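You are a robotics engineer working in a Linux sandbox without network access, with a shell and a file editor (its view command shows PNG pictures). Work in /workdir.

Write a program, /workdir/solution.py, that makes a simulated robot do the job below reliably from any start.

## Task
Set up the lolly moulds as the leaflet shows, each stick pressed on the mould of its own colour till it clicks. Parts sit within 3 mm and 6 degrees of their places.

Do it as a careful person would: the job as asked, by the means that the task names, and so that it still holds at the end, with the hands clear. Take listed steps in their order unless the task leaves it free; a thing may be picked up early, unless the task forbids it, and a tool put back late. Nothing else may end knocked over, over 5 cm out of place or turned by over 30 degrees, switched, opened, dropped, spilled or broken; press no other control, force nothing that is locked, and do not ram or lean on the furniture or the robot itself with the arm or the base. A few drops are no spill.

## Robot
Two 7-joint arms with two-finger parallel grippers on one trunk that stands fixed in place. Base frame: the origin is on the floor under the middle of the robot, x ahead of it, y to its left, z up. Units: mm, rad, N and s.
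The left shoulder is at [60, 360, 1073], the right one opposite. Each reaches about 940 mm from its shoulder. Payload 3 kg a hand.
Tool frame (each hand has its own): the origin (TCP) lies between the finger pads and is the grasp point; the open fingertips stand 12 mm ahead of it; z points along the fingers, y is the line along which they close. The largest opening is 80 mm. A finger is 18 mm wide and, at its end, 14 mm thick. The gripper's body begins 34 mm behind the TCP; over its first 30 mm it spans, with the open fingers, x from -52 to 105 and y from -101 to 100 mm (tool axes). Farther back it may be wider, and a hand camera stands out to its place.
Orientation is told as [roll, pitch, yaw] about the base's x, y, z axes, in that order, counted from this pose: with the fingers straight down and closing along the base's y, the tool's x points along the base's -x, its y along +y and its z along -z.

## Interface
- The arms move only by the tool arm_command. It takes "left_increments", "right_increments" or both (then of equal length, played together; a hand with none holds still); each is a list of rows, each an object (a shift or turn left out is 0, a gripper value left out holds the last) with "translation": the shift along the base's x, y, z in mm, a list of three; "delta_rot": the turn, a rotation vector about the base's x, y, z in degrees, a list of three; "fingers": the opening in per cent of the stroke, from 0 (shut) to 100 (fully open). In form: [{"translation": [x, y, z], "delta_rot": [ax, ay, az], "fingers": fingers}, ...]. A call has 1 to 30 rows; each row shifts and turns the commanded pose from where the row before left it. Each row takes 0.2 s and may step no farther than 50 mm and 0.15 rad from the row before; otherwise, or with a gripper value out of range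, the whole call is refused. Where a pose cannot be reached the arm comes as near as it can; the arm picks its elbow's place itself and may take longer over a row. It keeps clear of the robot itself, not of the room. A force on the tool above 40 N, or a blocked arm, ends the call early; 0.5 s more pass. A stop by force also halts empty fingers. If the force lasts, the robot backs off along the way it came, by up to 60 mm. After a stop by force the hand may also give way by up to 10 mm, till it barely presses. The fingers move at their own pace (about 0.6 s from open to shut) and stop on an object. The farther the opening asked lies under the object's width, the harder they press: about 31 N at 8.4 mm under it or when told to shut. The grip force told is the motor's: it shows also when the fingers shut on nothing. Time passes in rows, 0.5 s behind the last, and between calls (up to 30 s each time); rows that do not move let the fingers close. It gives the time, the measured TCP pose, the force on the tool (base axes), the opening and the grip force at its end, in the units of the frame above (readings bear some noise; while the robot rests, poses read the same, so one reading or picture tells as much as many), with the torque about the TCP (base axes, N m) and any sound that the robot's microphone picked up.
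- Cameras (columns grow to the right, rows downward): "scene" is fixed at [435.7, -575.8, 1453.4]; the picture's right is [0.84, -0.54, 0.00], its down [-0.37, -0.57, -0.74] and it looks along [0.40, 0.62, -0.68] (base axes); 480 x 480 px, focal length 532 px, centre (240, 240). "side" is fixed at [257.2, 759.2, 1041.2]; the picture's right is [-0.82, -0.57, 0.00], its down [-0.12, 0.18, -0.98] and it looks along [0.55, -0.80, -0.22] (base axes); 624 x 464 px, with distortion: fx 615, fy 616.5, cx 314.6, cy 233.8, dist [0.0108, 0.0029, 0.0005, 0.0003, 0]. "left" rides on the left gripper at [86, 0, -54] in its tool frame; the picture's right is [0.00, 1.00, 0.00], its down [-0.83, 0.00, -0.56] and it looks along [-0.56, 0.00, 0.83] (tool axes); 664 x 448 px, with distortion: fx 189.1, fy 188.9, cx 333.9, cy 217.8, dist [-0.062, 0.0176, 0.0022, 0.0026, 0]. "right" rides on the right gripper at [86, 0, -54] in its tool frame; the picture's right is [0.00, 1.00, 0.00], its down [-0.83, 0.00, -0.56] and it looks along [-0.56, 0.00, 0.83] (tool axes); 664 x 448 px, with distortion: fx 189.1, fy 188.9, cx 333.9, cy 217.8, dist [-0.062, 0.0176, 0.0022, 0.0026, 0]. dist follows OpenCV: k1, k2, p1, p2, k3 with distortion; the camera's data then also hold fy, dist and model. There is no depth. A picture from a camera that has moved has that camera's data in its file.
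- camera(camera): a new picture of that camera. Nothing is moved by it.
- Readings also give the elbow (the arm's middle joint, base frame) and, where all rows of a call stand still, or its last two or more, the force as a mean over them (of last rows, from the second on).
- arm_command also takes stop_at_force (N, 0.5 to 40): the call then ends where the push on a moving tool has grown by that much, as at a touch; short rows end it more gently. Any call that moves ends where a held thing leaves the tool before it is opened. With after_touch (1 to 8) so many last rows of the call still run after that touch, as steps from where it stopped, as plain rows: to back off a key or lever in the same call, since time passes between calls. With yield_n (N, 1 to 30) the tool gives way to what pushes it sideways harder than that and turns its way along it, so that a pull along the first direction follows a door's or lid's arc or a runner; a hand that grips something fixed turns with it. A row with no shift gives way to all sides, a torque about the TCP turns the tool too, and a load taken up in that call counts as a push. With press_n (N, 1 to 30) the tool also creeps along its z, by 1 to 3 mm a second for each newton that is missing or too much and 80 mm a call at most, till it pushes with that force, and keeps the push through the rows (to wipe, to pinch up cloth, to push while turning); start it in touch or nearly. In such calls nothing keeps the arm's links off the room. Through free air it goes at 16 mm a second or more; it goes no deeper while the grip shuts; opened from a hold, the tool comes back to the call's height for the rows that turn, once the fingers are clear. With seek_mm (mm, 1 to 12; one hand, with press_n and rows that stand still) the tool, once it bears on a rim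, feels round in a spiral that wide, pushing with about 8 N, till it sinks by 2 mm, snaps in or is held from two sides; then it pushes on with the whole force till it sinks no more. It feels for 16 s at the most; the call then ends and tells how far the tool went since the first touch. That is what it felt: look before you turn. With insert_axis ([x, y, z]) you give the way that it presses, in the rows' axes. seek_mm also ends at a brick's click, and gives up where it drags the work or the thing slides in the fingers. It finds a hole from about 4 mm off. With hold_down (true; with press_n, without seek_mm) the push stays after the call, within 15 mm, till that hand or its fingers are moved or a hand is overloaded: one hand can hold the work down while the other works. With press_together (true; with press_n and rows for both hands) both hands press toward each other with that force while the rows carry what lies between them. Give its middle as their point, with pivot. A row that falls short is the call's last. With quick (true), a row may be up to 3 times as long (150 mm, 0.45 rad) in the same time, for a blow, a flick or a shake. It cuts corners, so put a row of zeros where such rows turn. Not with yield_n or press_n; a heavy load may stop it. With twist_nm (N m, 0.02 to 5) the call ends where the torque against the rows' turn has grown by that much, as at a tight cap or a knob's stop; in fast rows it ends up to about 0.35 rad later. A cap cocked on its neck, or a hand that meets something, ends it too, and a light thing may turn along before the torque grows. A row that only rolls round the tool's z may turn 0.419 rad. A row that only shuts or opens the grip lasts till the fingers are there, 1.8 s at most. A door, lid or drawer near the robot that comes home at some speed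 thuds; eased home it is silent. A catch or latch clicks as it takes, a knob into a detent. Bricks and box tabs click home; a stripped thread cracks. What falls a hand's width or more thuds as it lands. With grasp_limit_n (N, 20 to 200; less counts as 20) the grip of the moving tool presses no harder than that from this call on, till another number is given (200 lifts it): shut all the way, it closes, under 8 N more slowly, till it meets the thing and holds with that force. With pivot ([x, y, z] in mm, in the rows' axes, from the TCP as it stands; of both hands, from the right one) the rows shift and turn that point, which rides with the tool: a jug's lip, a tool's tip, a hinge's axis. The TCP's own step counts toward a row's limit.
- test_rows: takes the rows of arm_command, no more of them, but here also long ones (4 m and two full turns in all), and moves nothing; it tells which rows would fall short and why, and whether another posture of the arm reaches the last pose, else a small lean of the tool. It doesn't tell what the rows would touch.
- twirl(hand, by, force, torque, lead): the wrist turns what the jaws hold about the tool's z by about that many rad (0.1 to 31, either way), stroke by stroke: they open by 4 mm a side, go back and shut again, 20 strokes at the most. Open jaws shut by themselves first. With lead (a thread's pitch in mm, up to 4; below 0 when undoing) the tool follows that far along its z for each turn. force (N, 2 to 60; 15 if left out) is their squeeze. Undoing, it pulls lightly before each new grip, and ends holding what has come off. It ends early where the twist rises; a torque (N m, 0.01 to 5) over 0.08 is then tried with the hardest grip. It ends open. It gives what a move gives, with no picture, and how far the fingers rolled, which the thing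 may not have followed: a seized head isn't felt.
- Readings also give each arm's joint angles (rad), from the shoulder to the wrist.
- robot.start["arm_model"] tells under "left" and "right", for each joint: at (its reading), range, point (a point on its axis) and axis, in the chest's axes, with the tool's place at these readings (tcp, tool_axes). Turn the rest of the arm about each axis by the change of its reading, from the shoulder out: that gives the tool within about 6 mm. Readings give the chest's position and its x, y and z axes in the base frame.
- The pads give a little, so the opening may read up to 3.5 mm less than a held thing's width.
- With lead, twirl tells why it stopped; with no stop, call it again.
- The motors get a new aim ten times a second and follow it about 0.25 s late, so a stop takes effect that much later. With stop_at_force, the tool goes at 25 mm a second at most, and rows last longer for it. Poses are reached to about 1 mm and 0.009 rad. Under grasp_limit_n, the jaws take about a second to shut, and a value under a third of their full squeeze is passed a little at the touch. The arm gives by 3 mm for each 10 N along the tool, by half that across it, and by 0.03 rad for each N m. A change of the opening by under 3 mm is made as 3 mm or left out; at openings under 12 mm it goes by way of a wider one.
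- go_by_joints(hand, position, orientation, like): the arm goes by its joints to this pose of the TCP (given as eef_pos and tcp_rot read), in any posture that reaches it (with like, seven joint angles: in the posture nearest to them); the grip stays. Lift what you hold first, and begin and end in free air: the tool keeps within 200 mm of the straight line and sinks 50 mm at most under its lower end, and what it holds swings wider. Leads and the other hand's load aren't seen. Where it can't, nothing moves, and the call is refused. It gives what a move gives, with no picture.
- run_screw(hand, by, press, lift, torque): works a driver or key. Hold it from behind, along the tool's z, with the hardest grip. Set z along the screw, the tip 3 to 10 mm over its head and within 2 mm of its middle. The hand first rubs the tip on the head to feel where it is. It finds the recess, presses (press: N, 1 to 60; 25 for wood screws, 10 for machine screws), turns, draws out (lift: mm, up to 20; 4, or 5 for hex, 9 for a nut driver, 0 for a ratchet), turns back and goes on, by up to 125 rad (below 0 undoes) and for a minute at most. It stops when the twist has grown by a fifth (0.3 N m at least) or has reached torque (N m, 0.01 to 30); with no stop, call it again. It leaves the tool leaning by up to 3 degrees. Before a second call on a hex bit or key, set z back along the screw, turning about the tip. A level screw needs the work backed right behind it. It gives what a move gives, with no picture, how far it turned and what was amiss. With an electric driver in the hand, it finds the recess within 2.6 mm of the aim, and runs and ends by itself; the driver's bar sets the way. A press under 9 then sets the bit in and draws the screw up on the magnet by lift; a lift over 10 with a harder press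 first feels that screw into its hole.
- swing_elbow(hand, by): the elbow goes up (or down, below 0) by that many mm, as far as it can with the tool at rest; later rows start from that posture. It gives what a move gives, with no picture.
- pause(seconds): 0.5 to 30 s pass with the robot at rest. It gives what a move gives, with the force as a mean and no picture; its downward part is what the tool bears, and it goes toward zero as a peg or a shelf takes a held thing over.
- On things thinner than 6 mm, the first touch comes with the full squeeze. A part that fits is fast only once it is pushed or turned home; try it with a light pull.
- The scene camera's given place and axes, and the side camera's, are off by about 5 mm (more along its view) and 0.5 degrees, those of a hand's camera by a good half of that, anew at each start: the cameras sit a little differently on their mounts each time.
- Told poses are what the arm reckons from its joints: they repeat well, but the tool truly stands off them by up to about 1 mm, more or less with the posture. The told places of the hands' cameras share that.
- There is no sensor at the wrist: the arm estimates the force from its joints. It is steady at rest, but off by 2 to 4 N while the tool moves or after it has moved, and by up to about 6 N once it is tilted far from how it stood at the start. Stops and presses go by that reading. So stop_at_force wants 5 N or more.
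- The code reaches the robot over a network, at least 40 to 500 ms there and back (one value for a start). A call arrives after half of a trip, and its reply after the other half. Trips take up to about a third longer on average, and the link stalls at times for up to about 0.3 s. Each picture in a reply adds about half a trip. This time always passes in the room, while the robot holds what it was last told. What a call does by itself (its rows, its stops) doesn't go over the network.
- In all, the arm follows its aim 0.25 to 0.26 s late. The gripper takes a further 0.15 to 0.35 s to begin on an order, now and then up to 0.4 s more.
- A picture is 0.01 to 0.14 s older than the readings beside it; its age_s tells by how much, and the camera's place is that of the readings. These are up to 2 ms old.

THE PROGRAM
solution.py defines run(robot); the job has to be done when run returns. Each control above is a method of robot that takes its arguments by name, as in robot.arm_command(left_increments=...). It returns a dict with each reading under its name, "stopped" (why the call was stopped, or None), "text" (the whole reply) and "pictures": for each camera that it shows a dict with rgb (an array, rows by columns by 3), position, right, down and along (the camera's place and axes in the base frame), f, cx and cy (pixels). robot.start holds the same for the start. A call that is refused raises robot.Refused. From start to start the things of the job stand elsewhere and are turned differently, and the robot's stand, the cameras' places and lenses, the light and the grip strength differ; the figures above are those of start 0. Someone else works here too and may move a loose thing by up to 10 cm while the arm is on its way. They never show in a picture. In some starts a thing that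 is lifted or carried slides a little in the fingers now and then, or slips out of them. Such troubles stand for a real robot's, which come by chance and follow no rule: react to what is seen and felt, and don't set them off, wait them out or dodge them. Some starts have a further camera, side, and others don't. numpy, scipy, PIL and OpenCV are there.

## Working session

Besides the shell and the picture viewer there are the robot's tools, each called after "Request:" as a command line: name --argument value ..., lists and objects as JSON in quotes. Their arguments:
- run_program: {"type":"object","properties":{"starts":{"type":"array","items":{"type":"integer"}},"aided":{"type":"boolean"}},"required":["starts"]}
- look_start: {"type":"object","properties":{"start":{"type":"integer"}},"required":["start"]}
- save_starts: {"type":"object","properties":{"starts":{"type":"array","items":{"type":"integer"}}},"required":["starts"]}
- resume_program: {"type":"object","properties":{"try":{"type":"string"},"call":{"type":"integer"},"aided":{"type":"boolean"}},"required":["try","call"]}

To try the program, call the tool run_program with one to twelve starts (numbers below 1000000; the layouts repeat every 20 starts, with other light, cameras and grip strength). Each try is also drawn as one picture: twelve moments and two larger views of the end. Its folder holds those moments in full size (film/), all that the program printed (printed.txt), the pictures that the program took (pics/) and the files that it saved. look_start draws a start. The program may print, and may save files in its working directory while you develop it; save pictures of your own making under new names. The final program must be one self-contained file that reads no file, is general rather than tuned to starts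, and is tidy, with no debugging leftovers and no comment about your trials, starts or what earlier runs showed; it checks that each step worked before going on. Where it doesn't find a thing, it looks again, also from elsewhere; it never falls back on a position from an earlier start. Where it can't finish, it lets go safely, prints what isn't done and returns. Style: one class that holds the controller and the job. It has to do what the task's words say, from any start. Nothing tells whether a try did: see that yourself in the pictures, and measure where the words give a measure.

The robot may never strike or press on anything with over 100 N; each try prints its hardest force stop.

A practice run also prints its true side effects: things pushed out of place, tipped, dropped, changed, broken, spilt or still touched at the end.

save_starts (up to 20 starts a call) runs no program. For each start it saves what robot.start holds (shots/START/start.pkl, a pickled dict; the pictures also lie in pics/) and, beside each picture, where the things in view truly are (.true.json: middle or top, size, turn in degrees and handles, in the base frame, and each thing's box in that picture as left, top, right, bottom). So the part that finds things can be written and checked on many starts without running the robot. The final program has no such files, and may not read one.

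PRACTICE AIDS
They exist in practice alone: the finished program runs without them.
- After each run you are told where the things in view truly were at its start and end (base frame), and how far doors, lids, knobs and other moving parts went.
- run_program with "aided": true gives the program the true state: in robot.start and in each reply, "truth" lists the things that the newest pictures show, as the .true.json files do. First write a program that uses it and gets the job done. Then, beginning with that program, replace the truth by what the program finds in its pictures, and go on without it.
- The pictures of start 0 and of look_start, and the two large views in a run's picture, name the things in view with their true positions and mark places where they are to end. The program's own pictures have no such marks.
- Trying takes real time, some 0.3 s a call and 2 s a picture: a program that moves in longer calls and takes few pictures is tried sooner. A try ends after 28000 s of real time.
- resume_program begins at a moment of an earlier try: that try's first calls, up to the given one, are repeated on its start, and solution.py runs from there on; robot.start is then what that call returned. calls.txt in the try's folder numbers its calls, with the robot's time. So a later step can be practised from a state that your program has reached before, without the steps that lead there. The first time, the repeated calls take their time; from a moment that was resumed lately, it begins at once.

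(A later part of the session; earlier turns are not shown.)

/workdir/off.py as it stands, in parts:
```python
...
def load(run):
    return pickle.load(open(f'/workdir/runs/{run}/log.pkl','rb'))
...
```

View /workdir/runs/024_start3016/film.png

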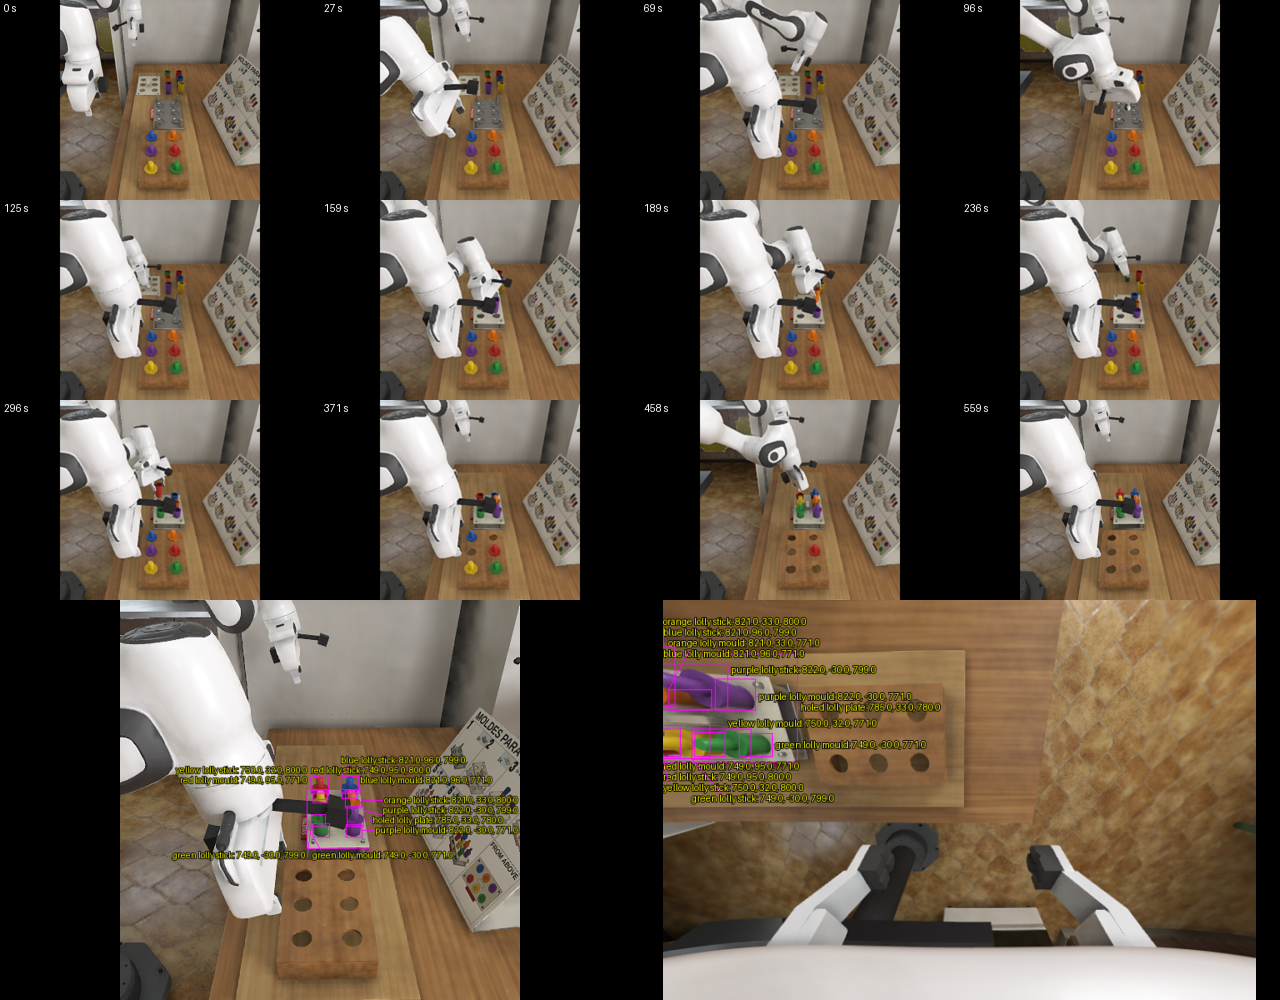

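Request:
run_program --starts '[41021,41022,41025,41026,41027,41028,41029,41030,41034,41035]'

```text
start 41021: the program ran to its end; ended at 493 s after 368 calls; force stops 0; side effects: none; picture: runs/025_start41021/film.png
truly, at the start (base frame, mm): holed lolly plate middle [685.0, 313.0, 744.0], turned -90.0 degrees; red lolly mould middle [867.0, 363.0, 763.0], turned -90.0 degrees; yellow lolly mould middle [867.0, 223.0, 763.0], turned -90.0 degrees; green lolly mould middle [797.0, 363.0, 763.0], turned -90.0 degrees; blue lolly mould middle [867.0, 293.0, 763.0], turned -90.0 degrees; orange lolly mould middle [797.0, 293.0, 763.0], turned -90.0 degrees; purple lolly mould middle [797.0, 223.0, 763.0], turned -90.0 degrees; red lolly stick middle [796.0, -247.0, 775.0], turned -90.0 degrees; yellow lolly stick middle [714.0, -319.0, 775.0], turned -90.0 degrees; green lolly stick middle [796.0, -319.0, 775.0], turned -90.0 degrees; blue lolly stick middle [714.0, -175.0, 775.0], turned -90.0 degrees; orange lolly stick middle [796.0, -175.0, 775.0], turned -90.0 degrees; purple lolly stick middle [714.0, -247.0, 775.0], turned -90.0 degrees; lolly board middle [755.0, 43.0, 750.0], turned -90.0 degrees; lolly stand middle [777.0, 33.0, 755.0], turned -90.0 degrees
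truly, at the end (base frame, mm): holed lolly plate middle [785.0, 33.0, 780.0], turned -90.0 degrees; red lolly mould middle [750.0, 97.0, 771.0], turned -128.0 degrees; yellow lolly mould middle [749.0, 32.0, 771.0], turned -115.0 degrees; green lolly mould middle [749.0, -30.0, 771.0], turned -92.0 degrees; blue lolly mould middle [822.0, 96.0, 771.0], turned -88.0 degrees; orange lolly mould middle [821.0, 34.0, 771.0], turned -156.0 degrees; purple lolly mould middle [822.0, -29.0, 771.0], turned -151.0 degrees; red lolly stick middle [750.0, 97.0, 800.0], turned -85.0 degrees; yellow lolly stick middle [749.0, 32.0, 800.0], turned -68.0 degrees; green lolly stick middle [749.0, -30.0, 801.0], turned -82.0 degrees; blue lolly stick middle [822.0, 96.0, 801.0], turned -75.0 degrees; orange lolly stick middle [821.0, 34.0, 800.0], turned -81.0 degrees; purple lolly stick middle [822.0, -29.0, 800.0], turned -80.0 degrees
Done: the plate, six moulds and six sticks are in place.

start 41022: the program ran to its end; ended at 572 s after 369 calls; force stops 0; side effects: none; picture: runs/025_start41022/film.png
truly, at the start (base frame, mm): holed lolly plate middle [685.0, 313.0, 744.0], turned -90.0 degrees; red lolly mould middle [867.0, 363.0, 763.0], turned -90.0 degrees; yellow lolly mould middle [867.0, 223.0, 763.0], turned -90.0 degrees; green lolly mould middle [797.0, 363.0, 763.0], turned -90.0 degrees; blue lolly mould middle [867.0, 293.0, 763.0], turned -90.0 degrees; orange lolly mould middle [797.0, 293.0, 763.0], turned -90.0 degrees; purple lolly mould middle [797.0, 223.0, 763.0], turned -90.0 degrees; red lolly stick middle [796.0, -247.0, 775.0], turned -90.0 degrees; yellow lolly stick middle [714.0, -319.0, 775.0], turned -90.0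 degrees; green lolly stick middle [796.0, -319.0, 775.0], turned -90.0 degrees; blue lolly stick middle [714.0, -175.0, 775.0], turned -90.0 degrees; orange lolly stick middle [796.0, -175.0, 775.0], turned -90.0 degrees; purple lolly stick middle [714.0, -247.0, 775.0], turned -90.0 degrees; fridge door middle [463.0, 894.0, 933.0], turned to 0.0 degrees (shut 0.0, open 120.0); lolly board middle [755.0, 43.0, 750.0], turned -90.0 degrees; lolly stand middle [777.0, 33.0, 755.0], turned -90.0 degrees
truly, at the end (base frame, mm): holed lolly plate middle [785.0, 34.0, 780.0], turned -90.0 degrees; red lolly mould middle [749.0, 97.0, 771.0], turned -137.0 degrees; yellow lolly mould middle [748.0, 33.0, 771.0], turned -107.0 degrees; green lolly mould middle [749.0, -29.0, 771.0], turned -97.0 degrees; blue lolly mould middle [822.0, 97.0, 771.0], turned -88.0 degrees; orange lolly mould middle [821.0, 34.0, 771.0], turned -156.0 degrees; purple lolly mould middle [821.0, -29.0, 771.0], turned -149.0 degrees; red lolly stick middle [749.0, 97.0, 800.0], turned -64.0 degrees; yellow lolly stick middle [748.0, 33.0, 801.0], turned -67.0 degrees; green lolly stick middle [749.0, -29.0, 800.0], turned -65.0 degrees; blue lolly stick middle [822.0, 97.0, 800.0], turned -75.0 degrees; orange lolly stick middle [821.0, 34.0, 800.0], turned -82.0 degrees; purple lolly stick middle [821.0, -29.0, 800.0], turned -80.0 degrees
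truly, parts that move: fridge door turns from 0 (shut) to 120 (open) degrees: 0 at the start, 0 to 0 on the way, 0 at the end
Done: the plate, six moulds and six sticks are in place.

start 41025: the program ran to its end; ended at 451 s after 370 calls; force stops 0; side effects: none; picture: runs/025_start41025/film.png
truly, at the start (base frame, mm): holed lolly plate middle [685.0, 313.0, 744.0], turned -90.0 degrees; red lolly mould middle [867.0, 363.0, 763.0], turned -90.0 degrees; yellow lolly mould middle [867.0, 223.0, 763.0], turned -90.0 degrees; green lolly mould middle [797.0, 363.0, 763.0], turned -90.0 degrees; blue lolly mould middle [867.0, 293.0, 763.0], turned -90.0 degrees; orange lolly mould middle [797.0, 293.0, 763.0], turned -90.0 degrees; purple lolly mould middle [797.0, 223.0, 763.0], turned -90.0 degrees; red lolly stick middle [796.0, -247.0, 775.0], turned -90.0 degrees; yellow lolly stick middle [714.0, -319.0, 775.0], turned -90.0 degrees; green lolly stick middle [796.0, -319.0, 775.0], turned -90.0 degrees; blue lolly stick middle [714.0, -175.0, 775.0], turned -90.0 degrees; orange lolly stick middle [796.0, -175.0, 775.0], turned -90.0 degrees; purple lolly stick middle [714.0, -247.0, 775.0], turned -90.0 degrees; lolly board middle [755.0, 43.0, 750.0], turned -90.0 degrees; lolly stand middle [777.0, 33.0, 755.0], turned -90.0 degrees
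truly, at the end (base frame, mm): holed lolly plate middle [785.0, 34.0, 780.0], turned -90.0 degrees; red lolly mould middle [750.0, 97.0, 771.0], turned -130.0 degrees; yellow lolly mould middle [749.0, 32.0, 771.0], turned -117.0 degrees; green lolly mould middle [749.0, -30.0, 771.0], turned -91.0 degrees; blue lolly mould middle [822.0, 95.0, 771.0], turned -86.0 degrees; orange lolly mould middle [822.0, 33.0, 771.0], turned -160.0 degrees; purple lolly mould middle [822.0, -30.0, 771.0], turned -156.0 degrees; red lolly stick middle [750.0, 97.0, 800.0], turned -72.0 degrees; yellow lolly stick middle [749.0, 32.0, 800.0], turned -61.0 degrees; green lolly stick middle [749.0, -30.0, 800.0], turned -64.0 degrees; blue lolly stick middle [822.0, 95.0, 799.0], turned -78.0 degrees; orange lolly stick middle [822.0, 33.0, 800.0], turned -78.0 degrees; purple lolly stick middle [822.0, -30.0, 800.0], turned -79.0 degrees
Done: the plate, six moulds and six sticks are in place.

start 41026: the program ran to its end; ended at 475 s after 368 calls; force stops 0; side effects: none; picture: runs/025_start41026/film.png
truly, at the start (base frame, mm): holed lolly plate middle [685.0, 313.0, 744.0], turned -90.0 degrees; red lolly mould middle [867.0, 363.0, 763.0], turned -90.0 degrees; yellow lolly mould middle [867.0, 223.0, 763.0], turned -90.0 degrees; green lolly mould middle [797.0, 363.0, 763.0], turned -90.0 degrees; blue lolly mould middle [867.0, 293.0, 763.0], turned -90.0 degrees; orange lolly mould middle [797.0, 293.0, 763.0], turned -90.0 degrees; purple lolly mould middle [797.0, 223.0, 763.0], turned -90.0 degrees; red lolly stick middle [796.0, -247.0, 775.0], turned -90.0 degrees; yellow lolly stick middle [714.0, -319.0, 775.0], turned -90.0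 degrees; green lolly stick middle [796.0, -319.0, 775.0], turned -90.0 degrees; blue lolly stick middle [714.0, -175.0, 775.0], turned -90.0 degrees; orange lolly stick middle [796.0, -175.0, 775.0], turned -90.0 degrees; purple lolly stick middle [714.0, -247.0, 775.0], turned -90.0 degrees; fridge door middle [463.0, 894.0, 933.0], turned to 0.0 degrees (shut 0.0, open 120.0); lolly board middle [755.0, 43.0, 750.0], turned -90.0 degrees; lolly stand middle [777.0, 33.0, 755.0], turned -90.0 degrees
truly, at the end (base frame, mm): holed lolly plate middle [784.0, 32.0, 780.0], turned -91.0 degrees; red lolly mould middle [750.0, 96.0, 771.0], turned -136.0 degrees; yellow lolly mould middle [748.0, 33.0, 771.0], turned -115.0 degrees; green lolly mould middle [747.0, -31.0, 771.0], turned -94.0 degrees; blue lolly mould middle [821.0, 95.0, 771.0], turned -91.0 degrees; orange lolly mould middle [821.0, 32.0, 771.0], turned -156.0 degrees; purple lolly mould middle [820.0, -31.0, 771.0], turned -157.0 degrees; red lolly stick middle [750.0, 96.0, 800.0], turned -65.0 degrees; yellow lolly stick middle [748.0, 33.0, 800.0], turned -62.0 degrees; green lolly stick middle [747.0, -31.0, 800.0], turned -66.0 degrees; blue lolly stick middle [821.0, 95.0, 799.0], turned -77.0 degrees; orange lolly stick middle [821.0, 32.0, 799.0], turned -59.0 degrees; purple lolly stick middle [820.0, -31.0, 801.0], turned -81.0 degrees
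truly, parts that move: fridge door turns from 0 (shut) to 120 (open) degrees: 0 at the start, 0 to 0 on the way, 0 at the end
Done: the plate, six moulds and six sticks are in place.

start 41027: the program ran to its end; ended at 489 s after 372 calls; force stops 0; side effects: none; picture: runs/025_start41027/film.png
truly, at the start (base frame, mm): holed lolly plate middle [685.0, 313.0, 744.0], turned -90.0 degrees; red lolly mould middle [867.0, 363.0, 763.0], turned -90.0 degrees; yellow lolly mould middle [867.0, 223.0, 763.0], turned -90.0 degrees; green lolly mould middle [797.0, 363.0, 763.0], turned -90.0 degrees; blue lolly mould middle [867.0, 293.0, 763.0], turned -90.0 degrees; orange lolly mould middle [797.0, 293.0, 763.0], turned -90.0 degrees; purple lolly mould middle [797.0, 223.0, 763.0], turned -90.0 degrees; red lolly stick middle [796.0, -247.0, 775.0], turned -90.0 degrees; yellow lolly stick middle [714.0, -319.0, 775.0], turned -90.0 degrees; green lolly stick middle [796.0, -319.0, 775.0], turned -90.0 degrees; blue lolly stick middle [714.0, -175.0, 775.0], turned -90.0 degrees; orange lolly stick middle [796.0, -175.0, 775.0], turned -90.0 degrees; purple lolly stick middle [714.0, -247.0, 775.0], turned -90.0 degrees; fridge door middle [463.0, 894.0, 933.0], turned to 0.0 degrees (shut 0.0, open 120.0); lolly board middle [755.0, 43.0, 750.0], turned -90.0 degrees; lolly stand middle [777.0, 33.0, 755.0], turned -90.0 degrees
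truly, at the end (base frame, mm): holed lolly plate middle [787.0, 35.0, 780.0], turned -90.0 degrees; red lolly mould middle [750.0, 98.0, 771.0], turned -131.0 degrees; yellow lolly mould middle [750.0, 35.0, 771.0], turned -118.0 degrees; green lolly mould middle [750.0, -29.0, 771.0], turned -88.0 degrees; blue lolly mould middle [822.0, 98.0, 771.0], turned -85.0 degrees; orange lolly mould middle [822.0, 35.0, 771.0], turned -127.0 degrees; purple lolly mould middle [822.0, -29.0, 771.0], turned -146.0 degrees; red lolly stick middle [750.0, 98.0, 800.0], turned -65.0 degrees; yellow lolly stick middle [750.0, 35.0, 800.0], turned -62.0 degrees; green lolly stick middle [750.0, -29.0, 800.0], turned -62.0 degrees; blue lolly stick middle [822.0, 98.0, 800.0], turned -77.0 degrees; orange lolly stick middle [822.0, 35.0, 800.0], turned -75.0 degrees; purple lolly stick middle [822.0, -29.0, 800.0], turned -56.0 degrees
truly, parts that move: fridge door turns from 0 (shut) to 120 (open) degrees: 0 at the start, 0 to 0 on the way, 0 at the end
Done: the plate, six moulds and six sticks are in place.

start 41028: the program ran to its end; ended at 549 s after 401 calls; force stops 0; side effects: none; picture: runs/025_start41028/film.png
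truly, at the start (base frame, mm): holed lolly plate middle [685.0, 313.0, 744.0], turned -90.0 degrees; red lolly mould middle [867.0, 363.0, 763.0], turned -90.0 degrees; yellow lolly mould middle [867.0, 223.0, 763.0], turned -90.0 degrees; green lolly mould middle [797.0, 363.0, 763.0], turned -90.0 degrees; blue lolly mould middle [867.0, 293.0, 763.0], turned -90.0 degrees; orange lolly mould middle [797.0, 293.0, 763.0], turned -90.0 degrees; purple lolly mould middle [797.0, 223.0, 763.0], turned -90.0 degrees; red lolly stick middle [796.0, -247.0, 775.0], turned -90.0 degrees; yellow lolly stick middle [714.0, -319.0, 775.0], turned -90.0 degrees; green lolly stick middle [796.0, -319.0, 775.0], turned -90.0 degrees; blue lolly stick middle [714.0, -175.0, 775.0], turned -90.0 degrees; orange lolly stick middle [796.0, -175.0, 775.0], turned -90.0 degrees; purple lolly stick middle [714.0, -247.0, 775.0], turned -90.0 degrees; lolly board middle [755.0, 43.0, 750.0], turned -90.0 degrees; lolly stand middle [777.0, 33.0, 755.0], turned -90.0 degrees
truly, at the end (base frame, mm): holed lolly plate middle [785.0, 32.0, 780.0], turned -90.0 degrees; red lolly mould middle [750.0, 96.0, 771.0], turned -132.0 degrees; yellow lolly mould middle [749.0, 33.0, 771.0], turned -114.0 degrees; green lolly mould middle [748.0, -32.0, 771.0], turned -32.0 degrees; blue lolly mould middle [822.0, 96.0, 771.0], turned -93.0 degrees; orange lolly mould middle [821.0, 32.0, 771.0], turned -158.0 degrees; purple lolly mould middle [821.0, -31.0, 771.0], turned -110.0 degrees; red lolly stick middle [750.0, 96.0, 800.0], turned -60.0 degrees; yellow lolly stick middle [749.0, 33.0, 800.0], turned -64.0 degrees; green lolly stick middle [748.0, -32.0, 800.0], turned -65.0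 degrees; blue lolly stick middle [822.0, 96.0, 800.0], turned -74.0 degrees; orange lolly stick middle [821.0, 32.0, 799.0], turned -73.0 degrees; purple lolly stick middle [821.0, -31.0, 800.0], turned -66.0 degrees
Trouble: the green mould left the fingers.
Done: the plate, six moulds and six sticks are in place.

start 41029: the program ran to its end; ended at 585 s after 370 calls; force stops 0; side effects: none; picture: runs/025_start41029/film.png
truly, at the start (base frame, mm): holed lolly plate middle [685.0, 313.0, 744.0], turned -90.0 degrees; red lolly mould middle [867.0, 363.0, 763.0], turned -90.0 degrees; yellow lolly mould middle [867.0, 223.0, 763.0], turned -90.0 degrees; green lolly mould middle [797.0, 363.0, 763.0], turned -90.0 degrees; blue lolly mould middle [867.0, 293.0, 763.0], turned -90.0 degrees; orange lolly mould middle [797.0, 293.0, 763.0], turned -90.0 degrees; purple lolly mould middle [797.0, 223.0, 763.0], turned -90.0 degrees; red lolly stick middle [796.0, -247.0, 775.0], turned -90.0 degrees; yellow lolly stick middle [714.0, -319.0, 775.0], turned -90.0 degrees; green lolly stick middle [796.0, -319.0, 775.0], turned -90.0 degrees; blue lolly stick middle [714.0, -175.0, 775.0], turned -90.0 degrees; orange lolly stick middle [796.0, -175.0, 775.0], turned -90.0 degrees; purple lolly stick middle [714.0, -247.0, 775.0], turned -90.0 degrees; lolly stand middle [777.0, 33.0, 755.0], turned -90.0 degrees; lolly board middle [755.0, 43.0, 750.0], turned -90.0 degrees
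truly, at the end (base frame, mm): holed lolly plate middle [785.0, 34.0, 780.0], turned -90.0 degrees; red lolly mould middle [749.0, 97.0, 771.0], turned -134.0 degrees; yellow lolly mould middle [749.0, 33.0, 771.0], turned -114.0 degrees; green lolly mould middle [749.0, -29.0, 771.0], turned -97.0 degrees; blue lolly mould middle [821.0, 97.0, 771.0], turned -88.0 degrees; orange lolly mould middle [821.0, 34.0, 771.0], turned -161.0 degrees; purple lolly mould middle [822.0, -30.0, 771.0], turned -148.0 degrees; red lolly stick middle [749.0, 97.0, 799.0], turned -61.0 degrees; yellow lolly stick middle [749.0, 33.0, 800.0], turned -61.0 degrees; green lolly stick middle [749.0, -29.0, 800.0], turned -63.0 degrees; blue lolly stick middle [821.0, 97.0, 799.0], turned -76.0 degrees; orange lolly stick middle [821.0, 34.0, 800.0], turned -77.0 degrees; purple lolly stick middle [822.0, -30.0, 800.0], turned -64.0 degrees
Done: the plate, six moulds and six sticks are in place.

start 41030: the program ran to its end; ended at 481 s after 374 calls; force stops 0; side effects: none; picture: runs/025_start41030/film.png
truly, at the start (base frame, mm): holed lolly plate middle [685.0, 313.0, 744.0], turned -90.0 degrees; red lolly mould middle [867.0, 363.0, 763.0], turned -90.0 degrees; yellow lolly mould middle [867.0, 223.0, 763.0], turned -90.0 degrees; green lolly mould middle [797.0, 363.0, 763.0], turned -90.0 degrees; blue lolly mould middle [867.0, 293.0, 763.0], turned -90.0 degrees; orange lolly mould middle [797.0, 293.0, 763.0], turned -90.0 degrees; purple lolly mould middle [797.0, 223.0, 763.0], turned -90.0 degrees; red lolly stick middle [796.0, -247.0, 775.0], turned -90.0 degrees; yellow lolly stick middle [714.0, -319.0, 775.0], turned -90.0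 degrees; green lolly stick middle [796.0, -319.0, 775.0], turned -90.0 degrees; blue lolly stick middle [714.0, -175.0, 775.0], turned -90.0 degrees; orange lolly stick middle [796.0, -175.0, 775.0], turned -90.0 degrees; purple lolly stick middle [714.0, -247.0, 775.0], turned -90.0 degrees; lolly stand middle [777.0, 33.0, 755.0], turned -90.0 degrees; lolly board middle [755.0, 43.0, 750.0], turned -90.0 degrees
truly, at the end (base frame, mm): holed lolly plate middle [785.0, 34.0, 780.0], turned -90.0 degrees; red lolly mould middle [750.0, 97.0, 771.0], turned -134.0 degrees; yellow lolly mould middle [749.0, 34.0, 771.0], turned -115.0 degrees; green lolly mould middle [750.0, -30.0, 771.0], turned -92.0 degrees; blue lolly mould middle [820.0, 97.0, 771.0], turned -87.0 degrees; orange lolly mould middle [822.0, 34.0, 771.0], turned -158.0 degrees; purple lolly mould middle [822.0, -29.0, 771.0], turned -157.0 degrees; red lolly stick middle [750.0, 97.0, 799.0], turned -73.0 degrees; yellow lolly stick middle [749.0, 34.0, 800.0], turned -60.0 degrees; green lolly stick middle [750.0, -30.0, 799.0], turned -63.0 degrees; blue lolly stick middle [820.0, 97.0, 799.0], turned -63.0 degrees; orange lolly stick middle [822.0, 34.0, 799.0], turned -74.0 degrees; purple lolly stick middle [822.0, -29.0, 800.0], turned -83.0 degrees
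Done: the plate, six moulds and six sticks are in place.

start 41034: the program ran to its end; ended at 548 s after 373 calls; force stops 0; side effects: none; picture: runs/025_start41034/film.png
truly, at the start (base frame, mm): holed lolly plate middle [685.0, 313.0, 744.0], turned -90.0 degrees; red lolly mould middle [867.0, 363.0, 763.0], turned -90.0 degrees; yellow lolly mould middle [867.0, 223.0, 763.0], turned -90.0 degrees; green lolly mould middle [797.0, 363.0, 763.0], turned -90.0 degrees; blue lolly mould middle [867.0, 293.0, 763.0], turned -90.0 degrees; orange lolly mould middle [797.0, 293.0, 763.0], turned -90.0 degrees; purple lolly mould middle [797.0, 223.0, 763.0], turned -90.0 degrees; red lolly stick middle [796.0, -247.0, 775.0], turned -90.0 degrees; yellow lolly stick middle [714.0, -319.0, 775.0], turned -90.0 degrees; green lolly stick middle [796.0, -319.0, 775.0], turned -90.0 degrees; blue lolly stick middle [714.0, -175.0, 775.0], turned -90.0 degrees; orange lolly stick middle [796.0, -175.0, 775.0], turned -90.0 degrees; purple lolly stick middle [714.0, -247.0, 775.0], turned -90.0 degrees; lolly board middle [755.0, 43.0, 750.0], turned -90.0 degrees
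truly, at the end (base frame, mm): holed lolly plate middle [785.0, 34.0, 780.0], turned -90.0 degrees; red lolly mould middle [748.0, 96.0, 771.0], turned -128.0 degrees; yellow lolly mould middle [748.0, 34.0, 771.0], turned -104.0 degrees; green lolly mould middle [748.0, -30.0, 771.0], turned -96.0 degrees; blue lolly mould middle [821.0, 97.0, 771.0], turned -93.0 degrees; orange lolly mould middle [821.0, 34.0, 771.0], turned -147.0 degrees; purple lolly mould middle [821.0, -30.0, 771.0], turned -157.0 degrees; red lolly stick middle [748.0, 96.0, 800.0], turned -85.0 degrees; yellow lolly stick middle [748.0, 34.0, 800.0], turned -67.0 degrees; green lolly stick middle [748.0, -30.0, 800.0], turned -64.0 degrees; blue lolly stick middle [821.0, 97.0, 799.0], turned -60.0 degrees; orange lolly stick middle [821.0, 34.0, 799.0], turned -81.0 degrees; purple lolly stick middle [821.0, -30.0, 799.0], turned -80.0 degrees
Done: the plate, six moulds and six sticks are in place.

start 41035: the program ran to its end; ended at 474 s after 368 calls; force stops 0; side effects: none; picture: runs/025_start41035/film.png
truly, at the start (base frame, mm): holed lolly plate middle [685.0, 313.0, 744.0], turned -90.0 degrees; red lolly mould middle [867.0, 363.0, 763.0], turned -90.0 degrees; yellow lolly mould middle [867.0, 223.0, 763.0], turned -90.0 degrees; green lolly mould middle [797.0, 363.0, 763.0], turned -90.0 degrees; blue lolly mould middle [867.0, 293.0, 763.0], turned -90.0 degrees; orange lolly mould middle [797.0, 293.0, 763.0], turned -90.0 degrees; purple lolly mould middle [797.0, 223.0, 763.0], turned -90.0 degrees; red lolly stick middle [796.0, -247.0, 775.0], turned -90.0 degrees; yellow lolly stick middle [714.0, -319.0, 775.0], turned -90.0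 degrees; green lolly stick middle [796.0, -319.0, 775.0], turned -90.0 degrees; blue lolly stick middle [714.0, -175.0, 775.0], turned -90.0 degrees; orange lolly stick middle [796.0, -175.0, 775.0], turned -90.0 degrees; purple lolly stick middle [714.0, -247.0, 775.0], turned -90.0 degrees; fridge door middle [463.0, 894.0, 933.0], turned to 0.0 degrees (shut 0.0, open 120.0); lolly board middle [755.0, 43.0, 750.0], turned -90.0 degrees; lolly stand middle [777.0, 33.0, 755.0], turned -90.0 degrees
truly, at the end (base frame, mm): holed lolly plate middle [786.0, 34.0, 780.0], turned -90.0 degrees; red lolly mould middle [749.0, 97.0, 771.0], turned -138.0 degrees; yellow lolly mould middle [750.0, 34.0, 771.0], turned -109.0 degrees; green lolly mould middle [750.0, -29.0, 771.0], turned -96.0 degrees; blue lolly mould middle [822.0, 96.0, 771.0], turned -90.0 degrees; orange lolly mould middle [821.0, 33.0, 771.0], turned -158.0 degrees; purple lolly mould middle [822.0, -30.0, 771.0], turned -149.0 degrees; red lolly stick middle [749.0, 97.0, 800.0], turned -82.0 degrees; yellow lolly stick middle [750.0, 33.0, 800.0], turned -58.0 degrees; green lolly stick middle [750.0, -29.0, 800.0], turned -66.0 degrees; blue lolly stick middle [822.0, 96.0, 800.0], turned -75.0 degrees; orange lolly stick middle [821.0, 33.0, 799.0], turned -79.0 degrees; purple lolly stick middle [822.0, -30.0, 800.0], turned -79.0 degrees
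truly, parts that move: fridge door turns from 0 (shut) to 120 (open) degrees: 0 at the start, 0 to 0 on the way, 0 at the end
Done: the plate, six moulds and six sticks are in place.
```

```bash
cd /workdir && python - <<'E'
import pickle,numpy as np
for run in ('023_start16','023_start11','023_start13','023_start9'):
    L=pickle.load(open(f'runs/{run}/log.pkl','rb')); last={}; print('==',run)
    for i,l in enumerate(L):
        for t in l['reply']['truth']:
            if t['name'] in('lolly stand','holed lolly plate'):
                c=np.array(t['centre'],float); n=t['name']
                if n.endswith('plate') and (abs(c[2]-780)>1 or abs(c[1]-33)>9): continue
                if n not in last or np.abs(c-last[n]).max()>0.6: print(i,round(l['state']['clock']),n,c,t.get('yaw')); last[n]=c
    print('stand last listed in picture',max([i for i,l in enumerate(L) if any(t['name']=='lolly stand' for t in l['reply']['truth'])],default=None),'of',len(L))
E
```

```text
== 023_start16
0 18 lolly stand [777.  33. 755.] -90.0
24 136 holed lolly plate [785.  33. 780.] -90.0
94 411 holed lolly plate [784.  36. 780.] -90.0
94 411 lolly stand [777.  35. 755.] -90.0
120 549 holed lolly plate [785.  36. 780.] -90.0
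stand last listed in picture 168 of 169
== 023_start11
0 18 lolly stand [777.  33. 755.] -90.0
24 144 holed lolly plate [785.  33. 780.] -90.0
76 356 holed lolly plate [787.  35. 780.] -90.0
76 356 lolly stand [778.  34. 755.] -90.0
123 655 holed lolly plate [787.  34. 780.] -90.0
129 690 holed lolly plate [787.  35. 780.] -90.0
stand last listed in picture 236 of 237
== 023_start13
0 17 lolly stand [777.  33. 755.] -90.0
24 132 holed lolly plate [785.  33. 780.] -90.0
66 273 holed lolly plate [787.  34. 780.] -90.0
66 273 lolly stand [778.  33. 755.] -90.0
116 493 holed lolly plate [786.  34. 780.] -90.0
stand last listed in picture 137 of 138
== 023_start9
0 16 lolly stand [777.  33. 755.] -90.0
24 135 holed lolly plate [785.  32. 780.] -90.0
102 439 holed lolly plate [785.  33. 780.] -90.0
stand last listed in picture 145 of 146
```

```bash
cd /workdir && cmp solution.py v/final_024.py && echo "solution.py is the tested build" && python - <<'E'
import ast,re
s=open('solution.py').read(); t=ast.parse(s)
names=[n.name for n in ast.walk(t) if isinstance(n,(ast.FunctionDef,ast.ClassDef))]
for n in t.body:
    if isinstance(n,ast.Assign): names+=[x.id for tg in n.targets for x in ast.walk(tg) if isinstance(x,ast.Name)]
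    if isinstance(n,(ast.Import,ast.ImportFrom)): names+=[a.asname or a.name for a in n.names]
print('unused:',[n for n in set(names) if len(re.findall(rf'\b{n}\b',s))<2 and n!='__init__'])
print('classes:',[n.name for n in t.body if isinstance(n,ast.ClassDef)],'longest line',max(map(len,s.splitlines())))
print('file/truth use:',re.findall(r'\bopen\(|pickle|truth|imwrite|np\.load|np\.save',s))
print('prints:',re.findall(r'print\(.*',s))
E
grep -n -i "#.*\(start [0-9]\|earlier run\|debug\|todo\|practice\)" solution.py
```

```text
solution.py is the tested build
unused: []
classes: ['LollyMoulds'] longest line 100
file/truth use: []
prints: ['print(f"Trouble: {trouble}.")', 'print(f"Trouble: {trouble}.")', 'print(f"Trouble: {trouble}.")', 'print("Not done:", ", ".join(left) if self.slots else "the whole set")', 'print("Done: the plate, six moulds and six sticks are in place.")']
```

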